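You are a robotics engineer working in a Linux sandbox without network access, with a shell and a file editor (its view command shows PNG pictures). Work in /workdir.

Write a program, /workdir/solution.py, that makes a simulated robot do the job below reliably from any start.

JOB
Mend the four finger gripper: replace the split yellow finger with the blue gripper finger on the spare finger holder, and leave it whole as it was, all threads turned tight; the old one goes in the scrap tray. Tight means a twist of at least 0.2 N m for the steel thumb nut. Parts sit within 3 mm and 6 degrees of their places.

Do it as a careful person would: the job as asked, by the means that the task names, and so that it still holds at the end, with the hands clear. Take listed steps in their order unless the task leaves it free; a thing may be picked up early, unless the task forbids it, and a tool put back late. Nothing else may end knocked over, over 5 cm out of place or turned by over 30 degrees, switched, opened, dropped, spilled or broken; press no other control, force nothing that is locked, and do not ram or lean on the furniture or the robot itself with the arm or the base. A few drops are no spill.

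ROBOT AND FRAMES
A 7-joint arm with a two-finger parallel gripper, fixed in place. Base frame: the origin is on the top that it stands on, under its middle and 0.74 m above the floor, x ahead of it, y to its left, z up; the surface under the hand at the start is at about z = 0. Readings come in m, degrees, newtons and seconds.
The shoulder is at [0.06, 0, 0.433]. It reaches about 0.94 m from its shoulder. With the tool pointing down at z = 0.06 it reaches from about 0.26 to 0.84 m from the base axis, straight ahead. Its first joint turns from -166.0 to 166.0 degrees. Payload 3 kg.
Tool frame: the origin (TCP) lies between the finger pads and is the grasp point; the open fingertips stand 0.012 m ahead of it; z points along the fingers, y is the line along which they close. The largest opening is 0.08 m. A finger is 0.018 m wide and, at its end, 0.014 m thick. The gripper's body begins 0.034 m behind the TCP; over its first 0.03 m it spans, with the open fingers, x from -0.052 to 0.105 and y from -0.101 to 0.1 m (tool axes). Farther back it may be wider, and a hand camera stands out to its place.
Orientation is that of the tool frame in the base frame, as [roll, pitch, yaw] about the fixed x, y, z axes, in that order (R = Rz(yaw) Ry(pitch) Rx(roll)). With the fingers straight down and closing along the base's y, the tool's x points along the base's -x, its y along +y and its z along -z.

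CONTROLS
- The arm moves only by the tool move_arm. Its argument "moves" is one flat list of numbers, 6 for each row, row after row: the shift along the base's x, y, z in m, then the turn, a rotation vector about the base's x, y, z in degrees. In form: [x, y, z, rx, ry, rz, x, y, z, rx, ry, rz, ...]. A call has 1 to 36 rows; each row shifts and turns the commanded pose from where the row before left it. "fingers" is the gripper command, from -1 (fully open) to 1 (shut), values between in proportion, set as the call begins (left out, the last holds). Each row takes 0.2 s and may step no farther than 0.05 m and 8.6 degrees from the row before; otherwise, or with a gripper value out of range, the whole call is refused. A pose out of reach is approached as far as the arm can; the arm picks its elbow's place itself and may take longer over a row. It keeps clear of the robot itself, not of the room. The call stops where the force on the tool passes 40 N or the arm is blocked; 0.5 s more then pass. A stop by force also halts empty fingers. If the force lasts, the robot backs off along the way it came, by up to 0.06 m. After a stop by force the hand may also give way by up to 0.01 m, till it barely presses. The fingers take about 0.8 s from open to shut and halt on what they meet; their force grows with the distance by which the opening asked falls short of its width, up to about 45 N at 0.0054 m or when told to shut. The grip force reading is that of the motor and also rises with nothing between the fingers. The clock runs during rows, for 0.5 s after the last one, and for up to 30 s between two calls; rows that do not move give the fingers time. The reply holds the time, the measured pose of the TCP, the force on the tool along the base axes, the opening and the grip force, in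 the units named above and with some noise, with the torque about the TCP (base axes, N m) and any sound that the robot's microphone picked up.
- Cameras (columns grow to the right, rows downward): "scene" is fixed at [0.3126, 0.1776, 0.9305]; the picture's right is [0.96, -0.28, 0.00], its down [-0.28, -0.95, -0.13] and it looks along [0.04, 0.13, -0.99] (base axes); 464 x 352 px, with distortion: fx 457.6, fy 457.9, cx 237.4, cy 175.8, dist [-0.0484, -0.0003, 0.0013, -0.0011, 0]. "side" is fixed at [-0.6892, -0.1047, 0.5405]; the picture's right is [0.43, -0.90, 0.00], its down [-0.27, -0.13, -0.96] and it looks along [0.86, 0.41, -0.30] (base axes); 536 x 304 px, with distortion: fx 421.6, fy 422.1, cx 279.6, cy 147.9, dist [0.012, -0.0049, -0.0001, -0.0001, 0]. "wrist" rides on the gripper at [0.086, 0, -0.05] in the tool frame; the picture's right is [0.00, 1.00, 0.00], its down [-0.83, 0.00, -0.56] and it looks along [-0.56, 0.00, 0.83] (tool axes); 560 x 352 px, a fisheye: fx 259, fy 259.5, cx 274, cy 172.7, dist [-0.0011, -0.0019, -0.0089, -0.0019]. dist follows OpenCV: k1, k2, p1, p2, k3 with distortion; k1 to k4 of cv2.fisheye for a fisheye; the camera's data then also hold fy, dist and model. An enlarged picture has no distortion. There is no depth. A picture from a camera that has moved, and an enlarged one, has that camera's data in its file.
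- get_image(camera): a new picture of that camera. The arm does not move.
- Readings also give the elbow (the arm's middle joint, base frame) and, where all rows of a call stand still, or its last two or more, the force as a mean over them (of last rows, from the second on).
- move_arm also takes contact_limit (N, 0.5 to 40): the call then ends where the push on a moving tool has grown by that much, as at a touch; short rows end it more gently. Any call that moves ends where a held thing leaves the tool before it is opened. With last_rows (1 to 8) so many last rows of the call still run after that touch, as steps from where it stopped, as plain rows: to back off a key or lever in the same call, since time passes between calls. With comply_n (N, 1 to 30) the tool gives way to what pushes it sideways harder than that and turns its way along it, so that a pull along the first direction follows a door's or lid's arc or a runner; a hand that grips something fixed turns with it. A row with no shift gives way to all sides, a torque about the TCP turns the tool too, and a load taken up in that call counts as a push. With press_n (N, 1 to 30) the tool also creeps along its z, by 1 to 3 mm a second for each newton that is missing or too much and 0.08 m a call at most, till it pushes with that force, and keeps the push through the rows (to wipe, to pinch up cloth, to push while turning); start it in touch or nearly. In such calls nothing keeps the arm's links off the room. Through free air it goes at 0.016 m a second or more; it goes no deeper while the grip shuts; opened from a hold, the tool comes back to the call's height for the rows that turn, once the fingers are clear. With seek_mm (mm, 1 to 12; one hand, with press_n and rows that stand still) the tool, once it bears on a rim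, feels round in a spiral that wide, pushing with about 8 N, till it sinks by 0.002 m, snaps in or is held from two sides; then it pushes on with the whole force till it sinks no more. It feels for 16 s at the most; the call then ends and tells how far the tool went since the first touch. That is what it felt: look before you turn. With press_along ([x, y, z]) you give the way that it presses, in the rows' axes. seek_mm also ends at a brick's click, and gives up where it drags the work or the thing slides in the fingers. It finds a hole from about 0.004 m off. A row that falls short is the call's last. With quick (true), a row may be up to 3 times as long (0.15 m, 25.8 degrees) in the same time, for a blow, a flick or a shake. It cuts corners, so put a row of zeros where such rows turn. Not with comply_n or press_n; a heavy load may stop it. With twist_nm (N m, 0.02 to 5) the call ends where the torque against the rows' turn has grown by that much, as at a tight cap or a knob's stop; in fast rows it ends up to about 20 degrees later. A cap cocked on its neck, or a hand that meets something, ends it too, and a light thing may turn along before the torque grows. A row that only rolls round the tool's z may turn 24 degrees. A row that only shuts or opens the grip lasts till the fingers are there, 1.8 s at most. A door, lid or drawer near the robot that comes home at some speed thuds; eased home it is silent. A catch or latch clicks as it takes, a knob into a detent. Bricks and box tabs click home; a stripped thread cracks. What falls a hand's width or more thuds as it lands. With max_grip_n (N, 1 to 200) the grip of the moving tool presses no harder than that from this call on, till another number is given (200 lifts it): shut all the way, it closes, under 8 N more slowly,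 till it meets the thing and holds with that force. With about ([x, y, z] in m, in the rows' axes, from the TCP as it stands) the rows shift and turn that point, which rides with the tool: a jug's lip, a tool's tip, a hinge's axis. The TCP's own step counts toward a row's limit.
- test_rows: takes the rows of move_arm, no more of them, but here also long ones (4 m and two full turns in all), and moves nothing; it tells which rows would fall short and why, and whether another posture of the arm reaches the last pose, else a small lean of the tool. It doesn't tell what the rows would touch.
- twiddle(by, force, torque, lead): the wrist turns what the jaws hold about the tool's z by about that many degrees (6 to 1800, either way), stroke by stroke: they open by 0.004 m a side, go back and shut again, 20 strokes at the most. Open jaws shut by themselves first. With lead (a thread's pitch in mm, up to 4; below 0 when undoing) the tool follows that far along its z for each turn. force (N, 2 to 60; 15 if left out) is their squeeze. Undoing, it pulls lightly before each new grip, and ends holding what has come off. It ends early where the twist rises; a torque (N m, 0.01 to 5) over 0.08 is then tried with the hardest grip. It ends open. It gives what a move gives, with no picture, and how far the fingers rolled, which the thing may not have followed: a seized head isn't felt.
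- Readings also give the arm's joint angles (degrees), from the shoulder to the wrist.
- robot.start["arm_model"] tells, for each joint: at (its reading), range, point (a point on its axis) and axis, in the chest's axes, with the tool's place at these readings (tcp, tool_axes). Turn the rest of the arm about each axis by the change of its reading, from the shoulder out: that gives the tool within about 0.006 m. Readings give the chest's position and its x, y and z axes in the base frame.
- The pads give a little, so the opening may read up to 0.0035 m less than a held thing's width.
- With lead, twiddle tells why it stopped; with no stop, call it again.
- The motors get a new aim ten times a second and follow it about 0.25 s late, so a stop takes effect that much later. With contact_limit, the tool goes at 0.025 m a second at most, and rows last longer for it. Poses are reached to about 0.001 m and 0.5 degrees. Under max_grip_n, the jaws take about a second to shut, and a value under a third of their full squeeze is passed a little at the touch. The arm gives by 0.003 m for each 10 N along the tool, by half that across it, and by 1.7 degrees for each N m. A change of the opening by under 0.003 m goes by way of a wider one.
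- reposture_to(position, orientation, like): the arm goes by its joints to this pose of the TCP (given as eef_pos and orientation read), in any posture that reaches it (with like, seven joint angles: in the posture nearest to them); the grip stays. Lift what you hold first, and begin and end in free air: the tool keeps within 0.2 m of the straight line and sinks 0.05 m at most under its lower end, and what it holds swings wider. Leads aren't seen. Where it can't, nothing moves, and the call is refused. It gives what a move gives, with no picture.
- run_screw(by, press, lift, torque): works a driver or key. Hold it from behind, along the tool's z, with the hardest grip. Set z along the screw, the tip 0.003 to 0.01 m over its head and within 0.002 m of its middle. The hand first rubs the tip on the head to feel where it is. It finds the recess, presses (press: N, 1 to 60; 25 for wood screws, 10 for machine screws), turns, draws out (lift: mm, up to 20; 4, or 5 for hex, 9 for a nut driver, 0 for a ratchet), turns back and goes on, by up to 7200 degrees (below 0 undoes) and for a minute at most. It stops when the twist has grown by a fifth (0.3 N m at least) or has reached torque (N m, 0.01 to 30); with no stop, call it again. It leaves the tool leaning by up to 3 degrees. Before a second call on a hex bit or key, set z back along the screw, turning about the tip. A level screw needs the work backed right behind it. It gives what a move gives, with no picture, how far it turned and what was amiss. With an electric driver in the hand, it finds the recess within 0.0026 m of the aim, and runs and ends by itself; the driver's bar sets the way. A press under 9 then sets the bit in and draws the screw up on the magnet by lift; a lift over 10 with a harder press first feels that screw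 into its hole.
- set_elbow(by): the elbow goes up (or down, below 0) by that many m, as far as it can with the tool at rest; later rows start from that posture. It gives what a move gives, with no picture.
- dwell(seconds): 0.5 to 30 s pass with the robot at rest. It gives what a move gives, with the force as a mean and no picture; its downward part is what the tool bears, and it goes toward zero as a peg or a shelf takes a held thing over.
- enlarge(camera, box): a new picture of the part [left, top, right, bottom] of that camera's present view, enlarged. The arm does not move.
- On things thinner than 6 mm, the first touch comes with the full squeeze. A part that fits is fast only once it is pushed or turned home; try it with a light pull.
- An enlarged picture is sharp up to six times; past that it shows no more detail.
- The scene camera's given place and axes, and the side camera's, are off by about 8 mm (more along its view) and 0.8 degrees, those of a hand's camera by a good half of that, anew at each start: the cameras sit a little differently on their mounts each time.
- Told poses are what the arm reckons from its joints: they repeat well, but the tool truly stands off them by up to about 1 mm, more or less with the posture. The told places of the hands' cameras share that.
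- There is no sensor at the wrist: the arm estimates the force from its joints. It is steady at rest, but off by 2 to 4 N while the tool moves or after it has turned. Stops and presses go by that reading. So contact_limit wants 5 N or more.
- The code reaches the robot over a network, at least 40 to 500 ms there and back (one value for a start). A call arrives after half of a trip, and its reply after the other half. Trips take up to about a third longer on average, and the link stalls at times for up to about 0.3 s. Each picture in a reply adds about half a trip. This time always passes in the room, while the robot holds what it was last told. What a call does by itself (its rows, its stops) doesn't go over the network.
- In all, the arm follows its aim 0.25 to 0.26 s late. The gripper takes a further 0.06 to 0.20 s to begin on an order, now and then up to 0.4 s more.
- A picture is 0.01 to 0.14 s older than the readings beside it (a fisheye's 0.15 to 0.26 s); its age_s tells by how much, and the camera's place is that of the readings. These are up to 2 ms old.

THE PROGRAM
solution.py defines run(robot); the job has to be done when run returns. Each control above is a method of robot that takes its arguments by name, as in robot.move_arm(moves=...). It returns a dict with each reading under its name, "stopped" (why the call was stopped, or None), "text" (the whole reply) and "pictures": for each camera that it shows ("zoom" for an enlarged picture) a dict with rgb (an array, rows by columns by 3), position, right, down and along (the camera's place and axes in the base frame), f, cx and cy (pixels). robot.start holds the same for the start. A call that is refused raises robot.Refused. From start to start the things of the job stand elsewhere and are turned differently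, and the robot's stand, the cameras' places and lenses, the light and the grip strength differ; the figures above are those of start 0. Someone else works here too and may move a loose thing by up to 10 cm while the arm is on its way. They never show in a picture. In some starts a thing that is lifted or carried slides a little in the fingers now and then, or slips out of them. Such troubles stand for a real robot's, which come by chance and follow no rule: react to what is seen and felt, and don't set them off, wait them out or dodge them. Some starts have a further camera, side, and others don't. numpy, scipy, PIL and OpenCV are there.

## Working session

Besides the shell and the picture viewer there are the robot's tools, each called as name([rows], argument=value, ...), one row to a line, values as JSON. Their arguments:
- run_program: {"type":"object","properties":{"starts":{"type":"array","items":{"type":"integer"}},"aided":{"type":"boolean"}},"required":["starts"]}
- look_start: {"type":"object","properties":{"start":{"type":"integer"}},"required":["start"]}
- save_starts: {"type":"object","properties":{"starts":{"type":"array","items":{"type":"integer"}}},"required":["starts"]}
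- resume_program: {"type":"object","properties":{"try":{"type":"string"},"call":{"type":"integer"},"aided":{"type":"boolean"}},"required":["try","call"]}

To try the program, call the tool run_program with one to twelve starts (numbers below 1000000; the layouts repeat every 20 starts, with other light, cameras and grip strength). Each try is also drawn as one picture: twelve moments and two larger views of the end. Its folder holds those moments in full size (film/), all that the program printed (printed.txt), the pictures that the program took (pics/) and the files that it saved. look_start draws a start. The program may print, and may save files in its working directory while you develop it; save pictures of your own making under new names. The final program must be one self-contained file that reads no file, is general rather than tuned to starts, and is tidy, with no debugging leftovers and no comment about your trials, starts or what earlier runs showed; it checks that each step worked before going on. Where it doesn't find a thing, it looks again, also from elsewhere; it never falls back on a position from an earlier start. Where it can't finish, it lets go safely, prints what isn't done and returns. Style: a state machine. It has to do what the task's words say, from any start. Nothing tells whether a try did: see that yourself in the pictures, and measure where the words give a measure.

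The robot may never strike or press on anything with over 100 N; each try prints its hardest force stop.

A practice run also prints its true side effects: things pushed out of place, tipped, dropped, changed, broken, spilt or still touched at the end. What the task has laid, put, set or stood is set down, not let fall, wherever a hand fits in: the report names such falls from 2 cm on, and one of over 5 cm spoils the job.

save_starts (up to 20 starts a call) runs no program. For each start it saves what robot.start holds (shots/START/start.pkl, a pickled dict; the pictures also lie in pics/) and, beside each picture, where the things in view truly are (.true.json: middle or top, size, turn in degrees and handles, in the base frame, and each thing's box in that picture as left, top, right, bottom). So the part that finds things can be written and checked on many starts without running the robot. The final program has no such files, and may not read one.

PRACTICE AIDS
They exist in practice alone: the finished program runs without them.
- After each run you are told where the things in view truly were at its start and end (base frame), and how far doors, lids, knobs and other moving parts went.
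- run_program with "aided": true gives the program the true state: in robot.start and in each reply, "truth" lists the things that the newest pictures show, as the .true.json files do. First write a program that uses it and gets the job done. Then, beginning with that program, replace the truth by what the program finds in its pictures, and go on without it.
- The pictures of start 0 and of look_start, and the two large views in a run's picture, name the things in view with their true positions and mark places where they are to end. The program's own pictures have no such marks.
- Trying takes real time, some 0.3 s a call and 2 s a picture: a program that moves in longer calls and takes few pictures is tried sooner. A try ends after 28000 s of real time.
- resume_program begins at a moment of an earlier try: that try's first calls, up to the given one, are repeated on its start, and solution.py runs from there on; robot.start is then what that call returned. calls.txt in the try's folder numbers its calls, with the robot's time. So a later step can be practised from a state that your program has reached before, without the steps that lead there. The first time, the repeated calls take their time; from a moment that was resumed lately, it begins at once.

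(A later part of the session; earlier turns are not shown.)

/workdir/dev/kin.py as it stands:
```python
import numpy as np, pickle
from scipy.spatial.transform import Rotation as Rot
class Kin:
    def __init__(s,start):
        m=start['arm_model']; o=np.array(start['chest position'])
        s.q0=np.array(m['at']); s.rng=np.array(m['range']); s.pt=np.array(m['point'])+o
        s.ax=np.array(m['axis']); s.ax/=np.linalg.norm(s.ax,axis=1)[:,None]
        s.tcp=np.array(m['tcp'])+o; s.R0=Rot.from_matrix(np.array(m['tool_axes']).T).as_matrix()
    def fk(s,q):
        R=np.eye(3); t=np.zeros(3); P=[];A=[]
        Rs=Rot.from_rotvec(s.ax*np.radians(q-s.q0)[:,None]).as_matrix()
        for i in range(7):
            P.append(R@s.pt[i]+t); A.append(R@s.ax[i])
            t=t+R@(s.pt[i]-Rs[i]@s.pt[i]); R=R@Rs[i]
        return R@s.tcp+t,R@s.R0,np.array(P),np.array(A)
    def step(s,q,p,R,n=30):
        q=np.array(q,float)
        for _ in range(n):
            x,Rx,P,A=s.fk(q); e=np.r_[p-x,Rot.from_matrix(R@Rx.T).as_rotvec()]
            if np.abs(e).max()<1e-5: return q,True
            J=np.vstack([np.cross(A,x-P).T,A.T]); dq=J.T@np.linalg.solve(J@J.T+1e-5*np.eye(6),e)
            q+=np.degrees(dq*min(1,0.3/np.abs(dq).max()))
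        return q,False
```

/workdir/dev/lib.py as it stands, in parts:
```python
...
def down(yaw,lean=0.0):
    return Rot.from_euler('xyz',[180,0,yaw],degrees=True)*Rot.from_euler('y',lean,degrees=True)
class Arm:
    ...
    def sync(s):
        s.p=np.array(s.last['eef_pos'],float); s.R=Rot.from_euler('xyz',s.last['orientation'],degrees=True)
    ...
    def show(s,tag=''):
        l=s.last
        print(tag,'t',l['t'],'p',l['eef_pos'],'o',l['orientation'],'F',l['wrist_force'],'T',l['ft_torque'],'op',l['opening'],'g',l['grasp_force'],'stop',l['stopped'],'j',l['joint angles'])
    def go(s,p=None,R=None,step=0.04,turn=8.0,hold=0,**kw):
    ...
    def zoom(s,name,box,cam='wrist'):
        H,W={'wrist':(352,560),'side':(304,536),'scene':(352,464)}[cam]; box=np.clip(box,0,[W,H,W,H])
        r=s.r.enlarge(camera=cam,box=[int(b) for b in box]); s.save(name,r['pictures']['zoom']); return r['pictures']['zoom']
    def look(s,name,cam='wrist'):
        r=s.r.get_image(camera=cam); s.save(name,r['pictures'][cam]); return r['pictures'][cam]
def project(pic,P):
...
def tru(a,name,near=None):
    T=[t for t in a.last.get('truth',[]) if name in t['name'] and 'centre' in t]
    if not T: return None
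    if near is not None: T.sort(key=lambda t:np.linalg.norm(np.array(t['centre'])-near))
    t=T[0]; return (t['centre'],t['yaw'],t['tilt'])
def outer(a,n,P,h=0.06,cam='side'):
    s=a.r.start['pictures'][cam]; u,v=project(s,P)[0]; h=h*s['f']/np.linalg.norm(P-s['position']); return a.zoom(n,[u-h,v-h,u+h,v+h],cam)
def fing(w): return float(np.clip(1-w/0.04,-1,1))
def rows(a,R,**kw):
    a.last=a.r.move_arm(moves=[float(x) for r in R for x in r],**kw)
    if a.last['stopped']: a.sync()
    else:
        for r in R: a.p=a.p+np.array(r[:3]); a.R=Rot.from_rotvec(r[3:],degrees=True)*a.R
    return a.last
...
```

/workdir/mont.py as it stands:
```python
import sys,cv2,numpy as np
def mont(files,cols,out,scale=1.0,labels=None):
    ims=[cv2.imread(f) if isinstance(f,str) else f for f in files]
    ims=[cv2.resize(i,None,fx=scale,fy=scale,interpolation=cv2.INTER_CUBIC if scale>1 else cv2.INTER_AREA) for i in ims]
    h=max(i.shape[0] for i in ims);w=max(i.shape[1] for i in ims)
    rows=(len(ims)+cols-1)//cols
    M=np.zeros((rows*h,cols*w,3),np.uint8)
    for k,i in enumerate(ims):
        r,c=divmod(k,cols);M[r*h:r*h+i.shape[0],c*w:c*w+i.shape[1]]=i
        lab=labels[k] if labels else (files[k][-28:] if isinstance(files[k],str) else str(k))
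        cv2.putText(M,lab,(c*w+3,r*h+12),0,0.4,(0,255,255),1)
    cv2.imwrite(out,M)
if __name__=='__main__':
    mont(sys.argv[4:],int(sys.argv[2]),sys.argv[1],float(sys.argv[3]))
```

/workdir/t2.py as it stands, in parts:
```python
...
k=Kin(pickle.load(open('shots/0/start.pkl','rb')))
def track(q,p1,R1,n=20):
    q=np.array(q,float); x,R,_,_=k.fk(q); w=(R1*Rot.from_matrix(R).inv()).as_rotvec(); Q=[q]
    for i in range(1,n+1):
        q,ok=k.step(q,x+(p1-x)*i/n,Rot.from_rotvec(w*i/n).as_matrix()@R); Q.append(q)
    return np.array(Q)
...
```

```bash
cd /workdir; cat > t3.py <<'E'
from t2 import *
np.set_printoptions(precision=0,suppress=True,linewidth=200)
rng=np.random.default_rng(0)
def sols(p,R,n=150):
    S=[]
    for i in range(n):
        q,ok=k.step(rng.uniform(k.rng[:,0],k.rng[:,1]),p,R.as_matrix(),40)
        q=(q-k.rng.mean(1)+180)%360-180+k.rng.mean(1)
        if ok and (q>k.rng[:,0]).all() and (q<k.rng[:,1]).all() and q[1]>-20: S.append(q)
    return S
for C in [(0.2652,0.2864),(0.3359,0.2157),(0.3359,0.2864),(0.3713,0.3217)]:
  N=np.array([*C,0])-0.068*U+0.108*Z
  for name,yaw,lean in [('A',225,-17),('B',405,17)]:
    res=[]
    for q in sols(N,down(yaw,lean)):
        Q=np.vstack([track(q,N,down(yaw-32,lean),6)[::-1],track(q,N,down(yaw+32,lean),6)])
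        m=np.minimum(Q-k.rng[:,0],k.rng[:,1]-Q).min(0)
        E=np.array([k.fk(x)[2][3] for x in Q[[0,6,-1]]])
        res.append((m.min(),Q[0],q,Q[-1],(E@V-N@V).min(),E[1]))
    print(C,name)
    for lo,hi in [(-170,-90),(-90,90),(90,170)]:
        r=sorted([x for x in res if lo<x[2][4]<hi and x[4]>-0.2],key=lambda x:-x[0])
        for x in r[:2]: print('   m %.0f'%x[0],x[1],x[2],x[3],'v %.2f'%x[4],x[5]*100)
E
python3 t3.py
```

```text
(0.2652, 0.2864) A
   m -17 [-144.  -18. -167.  158. -127.   17. -198.] [-148.  -20. -164.  156. -154.   13. -205.] [-154.  -22. -157.  153. -181.    8. -210.] v -0.09 [20. 12. 70.]
   m -21 [  43.   18.    7.  158. -128.   16. -196.] [  38.   20.   12.  156. -157.   13. -200.] [  30.   22.   20.  153. -185.    8. -204.] v -0.08 [19. 12. 70.]
   m 9 [131.  37. -41. 155. 137.   9. -54.] [144.  43. -53. 162. 137.  28. -81.] [ 149.   49.  -60.  165.  131.   45. -107.] v 0.18 [-10.  20.  63.]
   m 7 [143.  43. -47. 158. 128.  17. -38.] [154.  52. -56. 164. 134.  36. -69.] [157.  60. -61. 167. 132.  55. -98.] v 0.21 [-16.  18.  59.]
(0.2652, 0.2864) B
   m 9 [  -7.   28.   49.  162. -122.   32.  -36.] [  -7.   28.   44.  160. -140.   23.  -54.] [  -3.   29.   38.  155. -155.   12.  -73.] v -0.18 [26.  3. 69.]
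   m -3 [  14.   21.   32.  160. -124.   23.  -27.] [  12.   22.   31.  158. -146.   17.  -40.] [  11.   25.   31.  153. -167.    9.  -52.] v -0.13 [23.  8. 70.]
   m 10 [117.  32. -35. 151. 154.   4. 100.] [128.  32. -45. 158. 145.  18.  80.] [132.  34. -53. 163. 132.  32.  58.] v 0.14 [-3. 21. 67.]
   m 6 [123.  34. -38. 153. 145.   6. 113.] [136.  37. -50. 160. 140.  22.  90.] [141.  41. -58. 164. 131.  38.  66.] v 0.16 [-6. 21. 65.]
(0.3359, 0.2157) A
   m -14 [ -28.   28.   46.  162. -134.   27.  133.] [ -26.   28.   41.  158. -150.   16.  114.] [ -19.   30.   35.  151. -164.    4.   97.] v -0.13 [27. -4. 68.]
   m 10 [104.  32. -42. 156. 149.  13. -93.] [ 111.   33.  -50.  162.  138.   27. -115.] [ 112.   35.  -57.  164.  123.   39. -136.] v 0.20 [ 4. 22. 67.]
   m 10 [106.  33. -43. 157. 148.  14. -91.] [ 113.   34.  -51.  162.  137.   28. -113.] [ 114.   36.  -58.  164.  123.   41. -135.] v 0.21 [ 4. 23. 67.]
(0.3359, 0.2157) B
   m 10 [ -45.   38.   57.  164. -131.   37.  -60.] [ -41.   35.   49.  160. -142.   22.  -83.] [ -29.   33.   38.  153. -149.    7. -105.] v -0.19 [ 27. -10.  66.]
   m 8 [ -37.   32.   52.  163. -132.   32.  -54.] [ -33.   31.   45.  159. -145.   19.  -75.] [ -24.   32.   36.  152. -156.    5.  -94.] v -0.16 [27. -7. 67.]
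   m 11 [100.  31. -40. 156. 152.  12.  81.] [106.  30. -47. 161. 139.  25.  61.] [107.  31. -54. 163. 123.  35.  41.] v 0.19 [ 6. 22. 68.]
   m 11 [101.  31. -40. 156. 152.  12.  82.] [107.  31. -48. 161. 139.  25.  62.] [108.  32. -54. 163. 123.  36.  41.] v 0.19 [ 6. 22. 68.]
(0.3359, 0.2864) A
   m 15 [119.  40. -44. 152. 128.  13. -58.] [128.  44. -55. 157. 129.  31. -88.] [ 130.   49.  -61.  159.  122.   47. -116.] v 0.21 [-5. 24. 63.]
   m 14 [128.  45. -50. 154. 124.  20. -48.] [136.  52. -58. 158. 128.  38. -81.] [ 136.   57.  -64.  160.  123.   55. -110.] v 0.25 [-9. 24. 59.]
(0.3359, 0.2864) B
   m 18 [ -17.   32.   49.  156. -121.   31.  -50.] [ -16.   32.   43.  153. -135.   19.  -71.] [  -9.   32.   34.  147. -145.    6.  -93.] v -0.17 [28. -1. 67.]
   m 6 [  -1.   25.   35.  155. -122.   23.  -42.] [  -2.   27.   32.  151. -142.   14.  -58.] [   0.   30.   30.  145. -158.    3.  -74.] v -0.13 [27.  4. 68.]
   m 15 [ 98.  32. -32. 146. 149.   4.  90.] [105.  30. -40. 152. 138.  17.  69.] [106.  30. -45. 156. 122.  28.  49.] v 0.15 [ 6. 22. 67.]
   m 12 [ 97.  31. -31. 146. 152.   3.  86.] [102.  29. -38. 152. 139.  16.  67.] [103.  28. -43. 155. 123.  26.  48.] v 0.14 [ 6. 22. 68.]
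(0.3713, 0.3217) A
   m -22 [  57.   26.  -16.  141. -129.    2. -201.] [  36.   27.    4.  138. -161.    2. -204.] [  19.   31.   22.  134. -186.   -4. -214.] v -0.08 [23. 13. 68.]
   m 6 [ 59.  28.   1. 159.  35. -23.  12.] [ 43.  28.   4. 162.   5. -27.  -3.] [ 29.  28.   6. 160. -24. -22. -20.] v -0.06 [22. 16. 67.]
   m 5 [ 70.  28. -13. 161.  17. -21.  29.] [ 56.  29. -11. 162. -10. -27.  12.] [ 41.  29.  -9. 158. -40. -25.  -4.] v -0.04 [20. 17. 67.]
   m 25 [ 92.  34. -27. 140. 133.   1. -75.] [ 101.   33.  -38.  146.  127.   16. -101.] [ 102.   33.  -43.  149.  114.   27. -123.] v 0.14 [ 7. 23. 66.]
   m 24 [ 98.  35. -31. 142. 126.   3. -66.] [108.  36. -43. 147. 125.  19. -95.] [ 109.   37.  -49.  150.  115.   32. -120.] v 0.16 [ 4. 24. 65.]
(0.3713, 0.3217) B
   m 25 [  -8.   32.   42.  149. -113.   27.  -55.] [  -8.   33.   37.  146. -127.   16.  -77.] [  -0.   34.   27.  140. -134.    1. -101.] v -0.16 [29.  2. 66.]
   m 25 [  -9.   32.   43.  149. -113.   27.  -55.] [  -8.   33.   37.  146. -127.   16.  -77.] [  -0.   34.   28.  140. -134.    1. -102.] v -0.16 [29.  2. 66.]
   m 6 [  67.   28.   -9.  160.   22.  -21. -156.] [  52.   28.   -7.  162.   -6.  -27. -173.] [  37.   29.   -5.  159.  -36.  -24. -188.] v -0.04 [20. 17. 67.]
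   m 6 [  67.   28.   -9.  160.   22.  -21. -155.] [  52.   28.   -7.  162.   -6.  -27. -172.] [  37.   29.   -5.  159.  -36.  -24. -188.] v -0.04 [20. 17. 67.]
   m 18 [ 85.  33. -23. 137. 146.  -2.  87.] [ 89.  30. -28. 144. 132.  10.  69.] [ 88.  28. -31. 148. 115.  20.  51.] v 0.11 [10. 22. 67.]
   m 16 [ 85.  33. -23. 137. 148.  -2.  85.] [ 87.  30. -27. 144. 133.  10.  67.] [ 86.  27. -30. 147. 115.  20.  50.] v 0.10 [11. 22. 67.]
```

```bash
cd /workdir; cat > t4.py <<'E'
import sys; sys.path.insert(0,'dev')
from lib import *; from mont import mont
def rect(pic,z,x0=-0.25,x1=0.9,y0=-0.3,y1=0.85,res=0.002):
    xs=np.arange(x0,x1,res); ys=np.arange(y1,y0,-res); X,Y=np.meshgrid(xs,ys)
    uv=project(pic,np.stack([X.ravel(),Y.ravel(),np.full(X.size,z)],1)).astype(np.float32).reshape(*X.shape,2)
    im=cv2.remap(np.ascontiguousarray(pic['rgb'][...,::-1]),uv[...,0],uv[...,1],cv2.INTER_LINEAR)
    for x in np.arange(-0.2,0.9,0.1):
        for y in np.arange(-0.3,0.9,0.1):
            cv2.circle(im,(int(round((x-x0)/res)),int(round((y1-y)/res))),3 if abs(x)<1e-6 or abs(y)<1e-6 else 1,(0,255,255),-1)
    return im
if __name__=='__main__':
  ims=[];lab=[]
  for s,c,z in [(9,'scene',0.1),(11,'side',0.1),(1,'side',0.1),(9,'scene',0),(16,'scene',0),(1,'scene',0)]:
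    ims.append(rect(pickle.load(open(f'shots/{s}/start.pkl','rb'))['pictures'][c],z)); lab.append(f'{s} {c} {z}')
  mont(ims,3,'v/a.png',1,lab)
E
python3 t4.py
```

```text
(no output)
```

View /workdir/v/a.png

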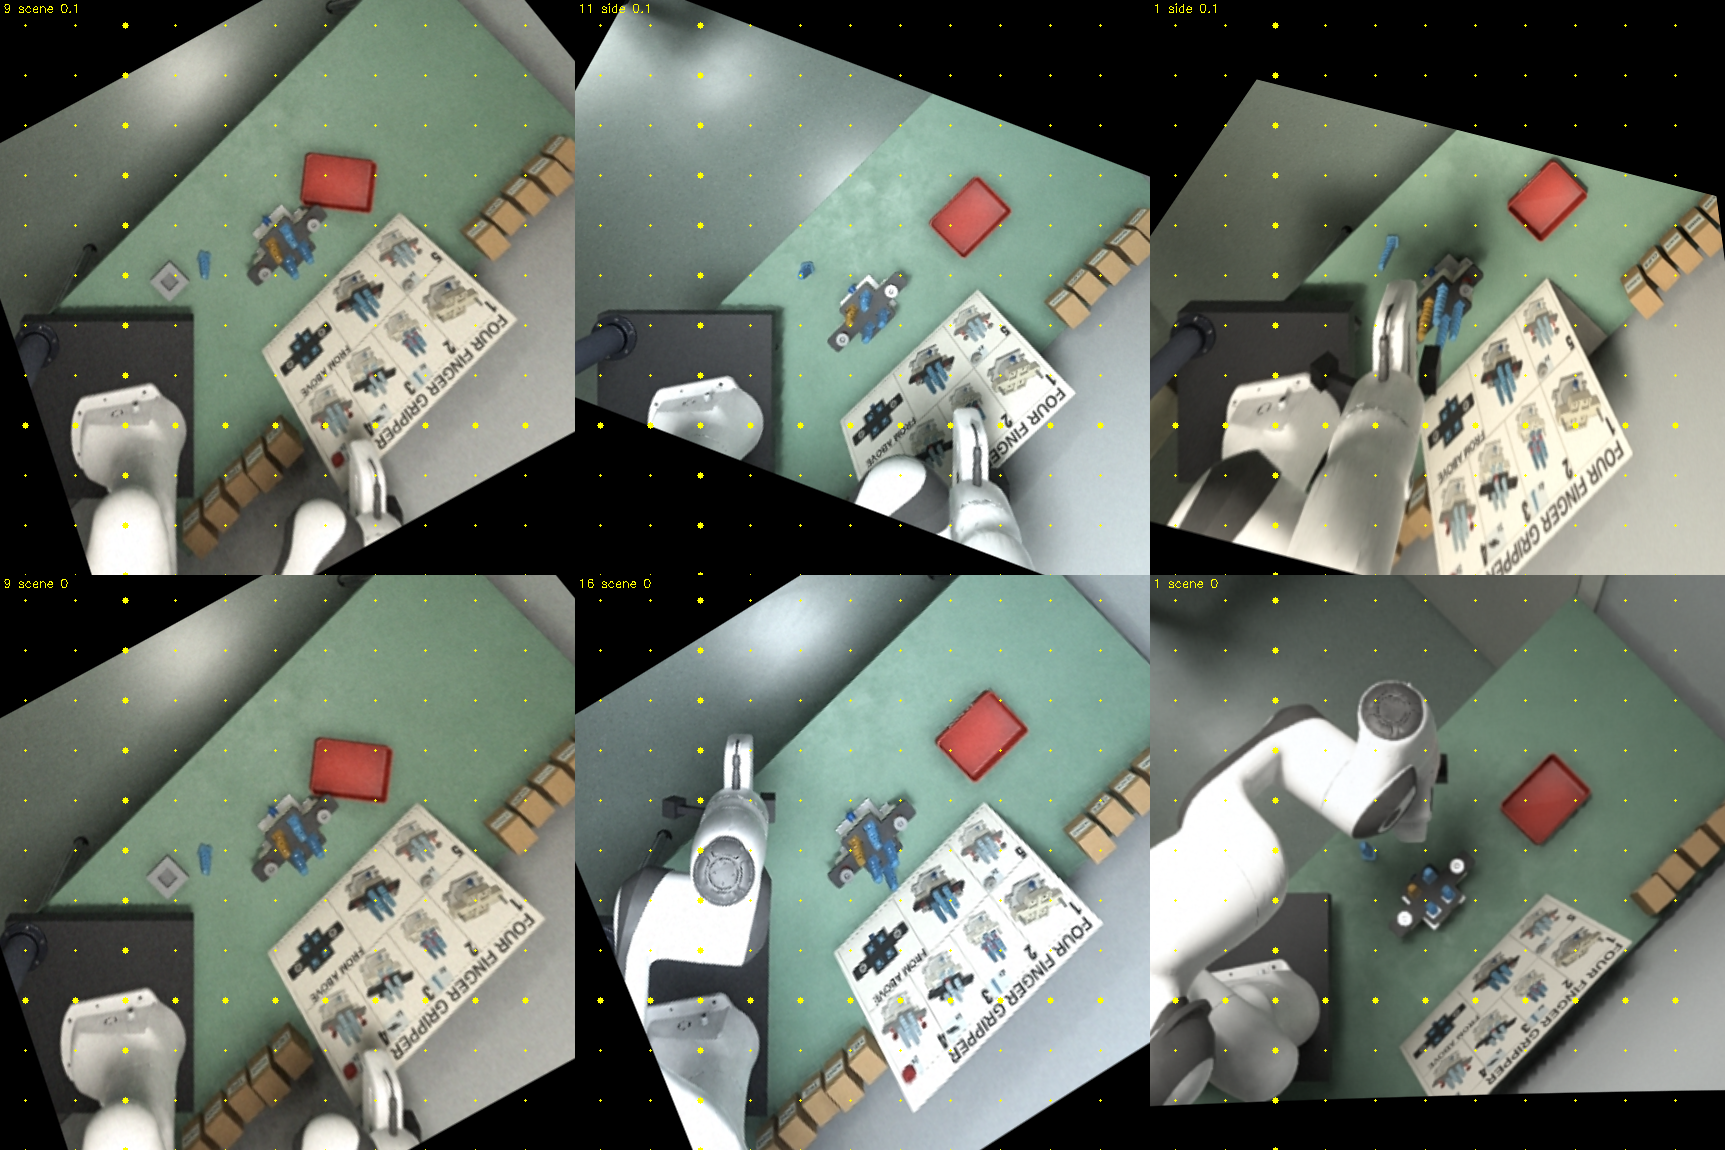

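```bash
cd /workdir; cat dev/kin.py | grep -v '^import\|^from' >> dev/lib.py; cat >> dev/lib.py <<'E'
def track(k,q,p1,R1,n=20):
    q=np.array(q,float); x,R,_,_=k.fk(q); w=(R1*Rot.from_matrix(R).inv()).as_rotvec(); Q=[q]
    for i in range(1,n+1):
        q,ok=k.step(q,x+(p1-x)*i/n,Rot.from_rotvec(w*i/n).as_matrix()@R); Q.append(q)
    return np.array(Q)
def repost(a,k,q):
    x,R,_,_=k.fk(np.array(q)); o=Rot.from_matrix(R).as_euler('xyz',degrees=True)
    a.last=a.r.reposture_to(position=[float(v) for v in x],orientation=[float(v) for v in o],like=[float(v) for v in q]); a.sync()
def to(a,p=None,R=None,**kw):
    tp=a.p if p is None else p; tR=a.R if R is None else R
    a.sync(); d=np.array(tp)-a.p; w=(tR*a.R.inv()).as_rotvec(degrees=True); hold=kw.pop('hold',0); step=kw.pop('step',0.04)
    n=int(max(1,np.ceil(np.linalg.norm(d)/step),np.ceil(np.linalg.norm(w)/8)))
    D=np.diff(np.round(np.linspace(0,1,n+1)[:,None]*d,4),axis=0)
    R_=[list(x)+list(w/n) for x in D]+[[0]*6]*hold
    while R_:
        rows(a,R_[:36],**kw); R_=R_[36:]
        if a.last['stopped']: return a.last
    a.p=np.array(tp,float); a.R=tR
    return a.last
E
cat > dev/e7.py <<'E'
def run(robot):
    a=Arm(robot); k=Kin(robot.start); np.set_printoptions(precision=1,suppress=True,linewidth=200)
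    C=np.array([0.2652,0.2864,0])
    N=C-0.068*U
    q,ok=k.step([128,32,-45,158,145,18,80],N+0.106*Z,down(405,17).as_matrix())
    Q=track(k,q,N+0.22*Z,down(405,17)); print(Q[::5])
    q0=np.array(robot.start['joint angles'])
    for s in np.linspace(0,1,9):
        x,R,P,A=k.fk(q0+(Q[-1]-q0)*s); print(x*1000,R[:,2]*100)
    repost(a,k,Q[-1]); print(a.last['text']); outer(a,'s0',np.array([0.1,0.2,0.4]),0.35,'side')
    to(a,N+0.13*Z,down(405,17),fingers=fing(0.036)); a.show('pre'); a.look('w0'); a.zoom('z0',[205,130,345,300])
    to(a,N+0.106*Z,contact_limit=8); a.show('down'); outer(a,'s1',np.array([0.1,0.2,0.4]),0.35,'side');  outer(a,'s2',N+0.2*Z,0.25,'scene')
    to(a,N+0.106*Z,down(405-32,17)); a.show('start')
    for i in range(10):
        rows(a,[[0]*6]+[[0,0,0.0,0,0,8]]*8,fingers=1,max_grip_n=30); a.show(f'turn{i}')
        if a.last['stopped']: break
        rows(a,[[0]*6],fingers=fing(0.034))
        to(a,N+0.106*Z,down(405-32,17)); a.show('back')
        if a.last['stopped']: break
    a.look('w1'); print(tru(a,'nut',N))
E
cat dev/lib.py dev/e7.py > solution.py
```

```text
(no output)
```

run_program(starts=[0], aided=true)

```text
start 0: the program ran to its end; ended at 78 s after 40 calls; force stops 0; side effects: none; picture: runs/009_start0/film.png
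truly, at the start (base frame, m): blue gripper finger middle [0.262, 0.318, 0.115], turned 135.0 degrees; blue gripper finger middle [0.244, 0.136, 0.049], turned -9.0 degrees; blue gripper finger middle [0.297, 0.283, 0.115], turned -45.0 degrees; blue gripper finger middle [0.269, 0.255, 0.115], turned -45.0 degrees; retainer plate middle [0.265, 0.286, 0.076], turned -135.0 degrees; red spacer middle [0.217, 0.238, 0.085], turned -135.0 degrees; steel thumb nut middle [0.313, 0.334, 0.097], turned -135.0 degrees; steel thumb nut middle [0.217, 0.238, 0.097], turned -135.0 degrees; split yellow finger middle [0.233, 0.29, 0.115], turned 135.0 degrees; mend scrap top [0.393, 0.389, 0.004], turned 142.0 degrees; scrap tray middle [0.393, 0.389, 0.015], turned 142.0 degrees; gripper leaflet middle [0.464, 0.142, 0.133], turned -138.0 degrees
truly, at the end (base frame, m): blue gripper finger middle [0.262, 0.318, 0.115], turned 135.0 degrees; blue gripper finger middle [0.244, 0.136, 0.049], turned -9.0 degrees; blue gripper finger middle [0.297, 0.283, 0.115], turned -45.0 degrees; blue gripper finger middle [0.269, 0.254, 0.115], turned -45.0 degrees; retainer plate middle [0.266, 0.286, 0.076], turned -135.0 degrees; red spacer middle [0.218, 0.238, 0.086], turned -134.0 degrees; steel thumb nut middle [0.313, 0.334, 0.097], turned -135.0 degrees; steel thumb nut middle [0.217, 0.238, 0.099], turned 123.0 degrees; split yellow finger middle [0.233, 0.29, 0.115], turned 135.0 degrees; mend scrap top [0.393, 0.389, 0.004], turned 142.0 degrees; spare finger holder middle [0.025, 0.187, 0.007], turned -135.0 degrees; scrap tray middle [0.393, 0.389, 0.015], turned 142.0 degrees; gripper leaflet middle [0.464, 0.142, 0.133], turned -138.0 degrees; stock carton middle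 [0.265, -0.138, 0.03], turned -134.0 degrees; stock carton middle [0.221, -0.182, 0.035], turned -136.0 degrees
, -1.1] T [-0.15, -0.14, -0.16] op 0.0247 g 26.3 stop None j [-38.6, -41.9, 122.6, 164.0, 131.8, 39.2, 65.9]
back t 37.3 p [0.2171, 0.2384, 0.106] o [179.8, -17.2, 12.8] F [-1.1, 1.9, 0.8] T [-0.23, -0.2, -0.04] op 0.0336 g 0.1 stop None j [-56.1, -35.0, 142.2, 153.0, 144.6, 6.3, 114.5]
turn4 t 40.4 p [0.217, 0.2381, 0.1061] o [-179.9, -17.0, 77.0] F [-2.0, -0.3, 1.0] T [-0.22, -0.31, -0.17] op 0.0247 g 26.4 stop None j [-38.4, -42.1, 122.4, 164.1, 131.2, 39.7, 66.4]
back t 44.0 p [0.2174, 0.2385, 0.106] o [180.0, -17.0, 12.9] F [-1.4, 0.1, -1.1] T [-0.09, -0.3, 0.14] op 0.0336 g 0.0 stop None j [-58.0, -34.3, 142.8, 152.6, 146.4, 6.0, 111.2]
turn5 t 46.8 p [0.217, 0.2381, 0.1058] o [-180.0, -16.9, 77.0] F [-2.7, -2.6, -0.1] T [-0.29, -0.33, 0.02] op 0.0249 g 25.3 stop None j [-39.3, -41.3, 122.9, 163.9, 131.4, 38.9, 65.5]
back t 50.9 p [0.2177, 0.2391, 0.106] o [179.7, -17.1, 12.7] F [-0.3, 1.6, -1.6] T [-0.33, -0.19, -0.16] op 0.0338 g 0.0 stop None j [-57.1, -34.7, 142.7, 152.7, 144.4, 5.9, 114.3]
turn6 t 54.0 p [0.2172, 0.239, 0.106] o [179.9, -17.2, 77.1] F [-2.4, 1.1, 0.5] T [-0.3, -0.2, 0.02] op 0.0249 g 25.4 stop None j [-38.4, -42.1, 122.4, 164.0, 131.6, 39.5, 66.0]
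back t 57.7 p [0.2174, 0.2383, 0.1064] o [179.8, -16.9, 12.6] F [-0.6, 3.2, 0.7] T [-0.31, -0.08, -0.12] op 0.0338 g 0.0 stop None j [-57.8, -34.3, 143.0, 152.7, 145.3, 5.7, 113.0]
turn7 t 60.7 p [0.2169, 0.2378, 0.1064] o [-180.0, -16.9, 76.9] F [-1.9, -0.5, 0.7] T [0.08, 0.08, 0.0] op 0.0249 g 25.1 stop None j [-39.0, -41.3, 122.7, 164.0, 131.3, 38.9, 65.8]
back t 64.2 p [0.2176, 0.2387, 0.1059] o [-179.5, -16.8, 12.9] F [-1.5, 1.4, 1.1] T [-0.31, -0.2, 0.02] op 0.0338 g 0.0 stop None j [-56.5, -34.6, 141.9, 153.3, 144.4, 7.1, 114.0]
turn8 t 67.2 p [0.2171, 0.2384, 0.1058] o [-179.8, -16.7, 77.1] F [-0.7, 0.9, -0.3] T [-0.3, -0.41, -0.07] op 0.0249 g 25.1 stop None j [-38.3, -42.3, 122.3, 164.0, 130.6, 39.8, 66.9]
back t 70.8 p [0.2172, 0.2386, 0.1061] o [-179.9, -17.1, 12.9] F [-0.4, 1.9, -0.2] T [-0.28, -0.16, -0.08] op 0.0338 g 0.0 stop None j [-57.0, -34.6, 142.4, 152.9, 145.6, 6.2, 112.8]
turn9 t 73.7 p [0.2171, 0.2383, 0.106] o [-179.9, -17.0, 77.1] F [-1.2, 0.5, 4.1] T [-0.17, -0.04, -0.11] op 0.0249 g 25.3 stop None j [-38.5, -42.0, 122.4, 164.0, 131.1, 39.6, 66.2]
back t 77.7 p [0.2169, 0.2391, 0.1057] o [179.8, -17.3, 12.7] F [-0.6, 2.4, 0.3] T [-0.26, -0.2, -0.09] op 0.0338 g 0.1 stop None j [-56.0, -35.2, 142.2, 152.9, 144.6, 6.2, 114.9]
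([0.217, 0.238, 0.099], 123.0, 0)
```

```bash
cd /workdir/runs/009*; head -36 printed.txt | cut -c1-250; python3 ../../mont.py ../../v/a.png 3 1 s0.png s1.png s2.png w0.png z0.png w1.png
```

```text
[[ 127.4   33.   -44.9  158.2  144.9   18.8   79.8]
 [ 129.9   25.2  -49.6  160.   142.    13.1   78.6]
 [ 133.5   16.8  -55.5  161.   140.1    6.1   76. ]
 [ 142.4    8.   -67.6  160.7  142.3   -2.    68.5]
 [ 190.4    4.1 -123.3  157.6  161.2   -9.4   40.6]]
[279.2 396.7 326.4] [   0.   -0. -100.]
[259.5 418.8 315.5] [-16.3  18.7 -96.9]
[256.5 429.4 303.1] [-22.3  35.2 -90.9]
[265.1 424.3 286.3] [-18.8  47.2 -86.1]
[277.3 402.2 266.6] [ -8.5  52.9 -84.4]
[284.7 365.3 247.8] [  4.5  51.5 -85.6]
[279.9 319.8 233.1] [ 15.9  43.9 -88.4]
[257.8 274.4 223.9] [ 22.1  32.5 -92. ]
[217.1 238.3 220. ] [ 20.7  20.7 -95.6]
t: 3.7
eef_pos: [0.2174, 0.2378, 0.2206]
orientation: [-180.0, -17.0, 44.7]
wrist_force: [6.6, -1.7, 1.6]
ft_torque: [0.13, 0.59, -0.03]
opening: 0.08
grasp_force: 0.0
joint angles: [54.2, -4.6, 24.6, 165.1, 122.5, -9.0, 90.5]
elbow: [0.061, 0.06, 0.7538]
chest position: [0.0, -0.0, 0.433]
chest axes: [[1.0, 0.0, 0.0], [0.0, 1.0, 0.0], [0.0, 0.0, 1.0]]
pre t 6.7 p [0.2164, 0.239, 0.1285] o [179.9, -17.1, 45.3] F [6.7, -3.2, 0.7] T [0.55, 0.56, 0.07] op 0.0357 g 0.1 stop None j [-41.6, -31.4, 126.5, 161.4, 137.4, 18.4, 89.2]
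down t 8.8 p [0.2178, 0.2378, 0.1073] o [179.9, -17.0, 45.3] F [-1.6, 1.4, 1.9] T [-0.2, -0.17, -0.06] op 0.0357 g 0.2 stop None j [-43.9, -37.4, 130.4, 159.9, 140.2, 22.8, 89.5]
start t 10.9 p [0.2166, 0.2387, 0.1059] o [-179.6, -17.1, 12.7] F [-0.8, -0.1, 0.1] T [-0.19, -0.31, 0.05] op 0.0357 g 0.1 stop None j [-56.2, -34.7, 141.9, 153.2, 145.2, 6.8, 113.6]
turn0 t 13.9 p [0.2169, 0.2382, 0.106] o [-179.7, -17.1, 76.8] F [2.7, -0.1, -0.8] T [-0.02, -0.11, 0.0] op 0.0253 g 26.0 stop None j [-38.9, -41.6, 122.5, 164.0, 131.4, 39.5, 65.9]
back t 17.7 p [0.2176, 0.2385, 0.1054] o [179.8, -17.0, 12.9] F [0.5, -0.2, 0.4] T [-0.1, -0.04, 0.12] op 0.0342 g 0.2 stop None j [-57.8, -34.5, 142.9, 152.6, 145.9, 5.9, 112.1]
turn1 t 20.7 p [0.2172, 0.2385, 0.1057] o [-179.9, -16.9, 77.0] F [-0.8, 1.7, 0.6] T [-0.3, -0.04, 0.07] op 0.0251 g 26.4 stop None j [-39.2, -41.4, 122.7, 163.9, 131.2, 39.0, 65.7]
back t 24.4 p [0.217, 0.2385, 0.1064] o [179.7, -17.2, 12.7] F [-0.2, 0.8, 1.0] T [-0.25, -0.12, -0.03] op 0.034 g 0.0 stop None j [-56.5, -34.8, 142.4, 152.8, 144.8, 5.9, 114.3]
turn2 t 27.3 p [0.2171, 0.2381, 0.1065] o [-180.0, -16.9, 77.2] F [-3.1, 1.7, 0.6] T [-0.27, -0.21, -0.2] op 0.0249 g 25.9 stop None j [-38.5, -41.9, 122.4, 164.0, 131.2, 39.3, 66.1]
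back t 31.0 p [0.217, 0.2381, 0.1057] o [179.8, -17.2, 12.5] F [-1.3, 1.3, 1.0] T [-0.15, -0.09, 0.02] op 0.0338 g 0.0 stop None j [-57.7, -34.6, 142.9, 152.6, 146.2, 5.7, 112.2]
turn3 t 34.0 p [0.217, 0.238, 0.106] o [179.9, -17.1, 76.9] F [-1.4, 0.6, -1.1] T [-0.15, -0.14, -0.16] op 0.0247 g 26.3 stop None j [-38.6, -41.9, 122.6, 164.0, 131.8, 39.2, 65.9]
back t 37.3 p [0.2171, 0.2384, 0.106] o [179.8, -17.2, 12.8] F [-1.1, 1.9, 0.8] T [-0.23, -0.2, -0.04] op 0.0336 g 0.1 stop None j [-56.1, -35.0, 142.2, 153.0, 144.6, 6.3, 114.5]
```

View /workdir/v/a.png

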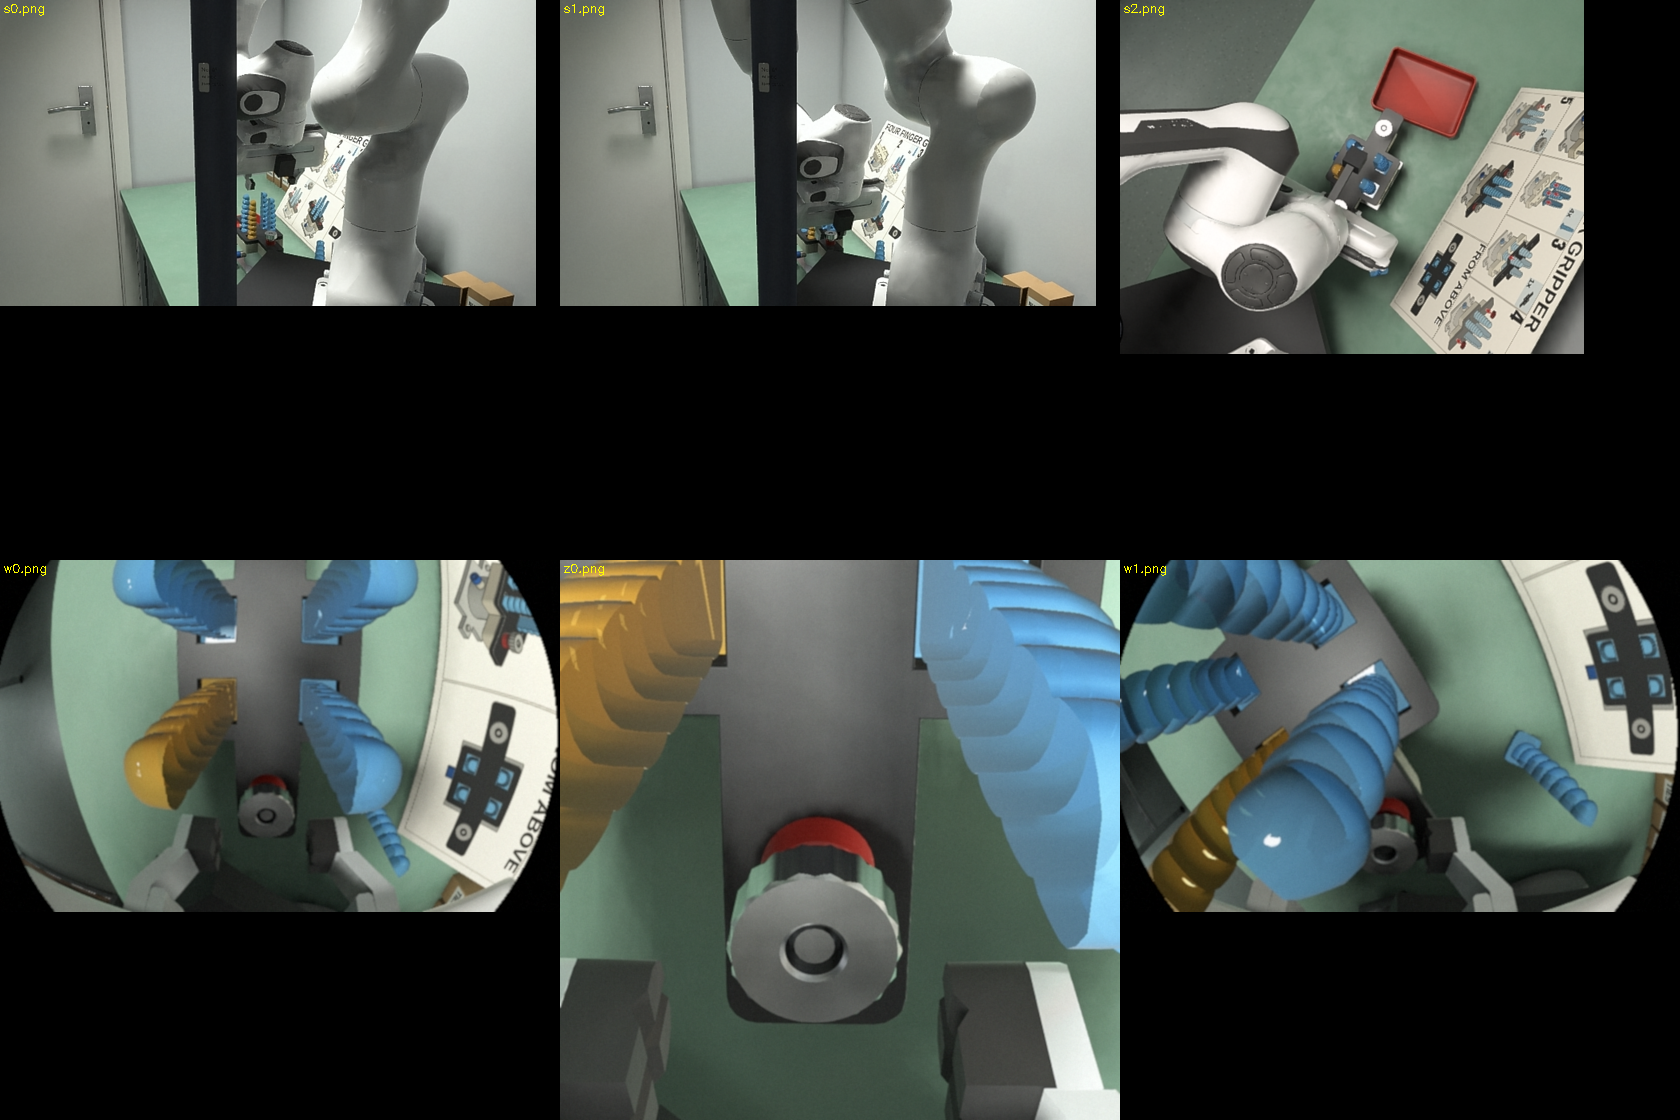

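```bash
cd /workdir; mkdir -p src; cat > src/10_geom.py <<'E'
import cv2
import numpy as np
from scipy import ndimage
from scipy.spatial.transform import Rotation

UP = np.array([0.0, 0.0, 1.0])


class Trouble(Exception):
    """A step did not work out."""


# ---------------------------------------------------------------- geometry

def pose(position=(0, 0, 0), turn=(0, 0, 0)):
    """4 x 4 transform from a position and a rotation vector in degrees."""
    matrix = np.eye(4)
    matrix[:3, :3] = Rotation.from_rotvec(turn, degrees=True).as_matrix()
    matrix[:3, 3] = position
    return matrix


def yawed(degrees, position=(0, 0, 0)):
    return pose(position, (0, 0, degrees))


def hand_pose(position, yaw, lean=0.0):
    """Tool pointing down, its camera towards `yaw` and raised by `lean`."""
    return yawed(yaw, position) @ pose(turn=(180, 0, 0)) @ pose(turn=(0, lean, 0))


def raised(matrix, height):
    return pose(height * UP) @ matrix


def at_height(matrix, z):
    return raised(matrix, z - matrix[2, 3])


def inverse(matrix):
    return np.linalg.inv(matrix)


def apply(matrix, points):
    return np.asarray(points, float) @ matrix[:3, :3].T + matrix[:3, 3]


def yaw_of(matrix):
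    return np.degrees(np.arctan2(matrix[1, 0], matrix[0, 0]))


def tilt_of(matrix):
    return np.degrees(np.arccos(np.clip(matrix[2, 2], -1, 1)))


def wrap(degrees, period=360.0):
    return (degrees + period / 2) % period - period / 2


def difference(a, b):
    """Shift (m) and turn (rotation vector, degrees) that lead from pose a to pose b."""
    turn = Rotation.from_matrix(b[:3, :3] @ a[:3, :3].T).as_rotvec(degrees=True)
    return b[:3, 3] - a[:3, 3], turn


def between(a, b, stride, swing):
    """Poses after a up to b, at most `stride` m and `swing` degrees apart."""
    shift, turn = difference(a, b)
    count = int(max(1, np.ceil(np.linalg.norm(shift) / stride), np.ceil(np.linalg.norm(turn) / swing)))
    steps = []
    for share in np.arange(1, count + 1) / count:
        step = pose(turn=turn * share) @ a
        step[:3, 3] = a[:3, 3] + shift * share
        steps.append(step)
    return steps


def along(poses, stride, swing):
    steps = []
    for a, b in zip(poses, poses[1:]):
        steps += between(a, b, stride, swing)
    return steps


def unit(vectors):
    return vectors / np.maximum(np.linalg.norm(vectors, axis=-1, keepdims=True), 1e-12)
E
cat > src/20_kin.py <<'E'


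# ---------------------------------------------------------------- arm model

class Kinematics:
    """The arm's joints, for many postures at once."""

    def __init__(self, start):
        model, chest = start["arm_model"], np.array(start["chest position"])
        self.rest = np.array(model["at"])
        self.low, self.high = np.array(model["range"]).T
        self.points = np.array(model["point"]) + chest
        self.axes = unit(np.array(model["axis"]))
        self.cross = np.array([np.cross(np.eye(3), axis) for axis in self.axes])
        self.tool = pose(np.array(model["tcp"]) + chest)
        self.tool[:3, :3] = Rotation.from_matrix(np.array(model["tool_axes"]).T).as_matrix()

    def forward(self, joints):
        """Tool poses, points on the joint axes, and the axes."""
        angles = np.radians(joints - self.rest)[:, :, None, None]
        turns = np.eye(3) + np.sin(angles) * self.cross + (1 - np.cos(angles)) * (self.cross @ self.cross)
        frame = np.tile(np.eye(4), (len(joints), 1, 1))
        points, axes = [], []
        for i, point in enumerate(self.points):
            points.append(frame[:, :3, :3] @ point + frame[:, :3, 3])
            axes.append(frame[:, :3, :3] @ self.axes[i])
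            frame[:, :3, :3] = frame[:, :3, :3] @ turns[:, i]
            frame[:, :3, 3] = points[-1] - frame[:, :3, :3] @ point
        return frame @ self.tool, np.stack(points, 1), np.stack(axes, 1)

    def solve(self, joints, goal, rounds):
        """Go to `goal` by the least joint motion, as the robot does. Also tells which postures got there."""
        for _ in range(rounds):
            tool, points, axes = self.forward(joints)
            turn = Rotation.from_matrix(goal[:3, :3] @ tool[:, :3, :3].transpose(0, 2, 1)).as_rotvec()
            error = np.hstack([goal[:3, 3] - tool[:, :3, 3], turn])
            columns = np.concatenate([np.cross(axes, tool[:, None, :3, 3] - points), axes], 2)
            gram = columns.transpose(0, 2, 1) @ columns + 1e-5 * np.eye(6)
            step = (columns @ np.linalg.solve(gram, error[:, :, None]))[:, :, 0]
            joints = joints + np.degrees(step * np.minimum(1, 0.4 / (np.abs(step).max(1, keepdims=True) + 1e-9)))
        return joints, np.abs(error).max(1) < 0.004

    def postures(self, goal):
        """A spread of postures that reach `goal`."""
        seeds = np.random.default_rng(0).uniform(self.low, self.high, (400, 7))
        joints, reached = self.solve(seeds, goal, 30)
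        middle = (self.low + self.high) / 2
        joints = wrap(joints - middle) + middle
        return joints[reached & (self.margin(joints) > 0)]

    def margin(self, joints):
        return np.minimum(joints - self.low, self.high - joints).min(1)
E
cat > t5.py <<'E'
exec(open('src/10_geom.py').read()+open('src/20_kin.py').read())
import pickle,time
np.set_printoptions(precision=3,suppress=True,linewidth=200)
k=Kinematics(pickle.load(open('shots/0/start.pkl','rb')))
T,P,A=k.forward(np.array([[-38.9,-41.6,122.5,164,131.4,39.5,65.9],[-57.8, -34.5, 142.9, 152.6, 145.9, 5.9, 112.1],[-43.9, -37.4, 130.4, 159.9, 140.2, 22.8, 89.5]])); print(T[:,:3,3]); print(P[:,2:5]); print(np.linalg.norm(P[:,2:4,:2]-[-0.165,0.17],axis=2))
t=time.time(); Q=k.postures(hand_pose([0.217,0.238,0.106],45,17)); print(len(Q),time.time()-t)
E
python3 t5.py
```

```text
[[0.217 0.239 0.106]
 [0.218 0.239 0.106]
 [0.218 0.238 0.107]]
[[[-0.103  0.132  0.669]
  [-0.086  0.207  0.64 ]
  [ 0.134  0.231  0.315]]

 [[-0.035  0.151  0.693]
  [-0.022  0.224  0.656]
  [ 0.109  0.298  0.294]]

 [[-0.078  0.133  0.684]
  [-0.065  0.208  0.652]
  [ 0.113  0.258  0.305]]]
[[0.073 0.088]
 [0.131 0.153]
 [0.094 0.106]]
108 0.048505544662475586
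```

```bash
cd /workdir; cat > t6.py <<'E'
from t4 import *
ims=[rect(pickle.load(open(f'runs/008_start0/plat{i}.pkl','rb')),0.1,-0.35,0.45,-0.25,0.55,0.0015) for i in range(3)]
mont(ims,3,'v/a.png',1)
E
sed -i 's/np.arange(-0.2,0.9,0.1)/np.arange(-0.3,0.9,0.1)/' t4.py; python3 t6.py
```

```text
(no output)
```

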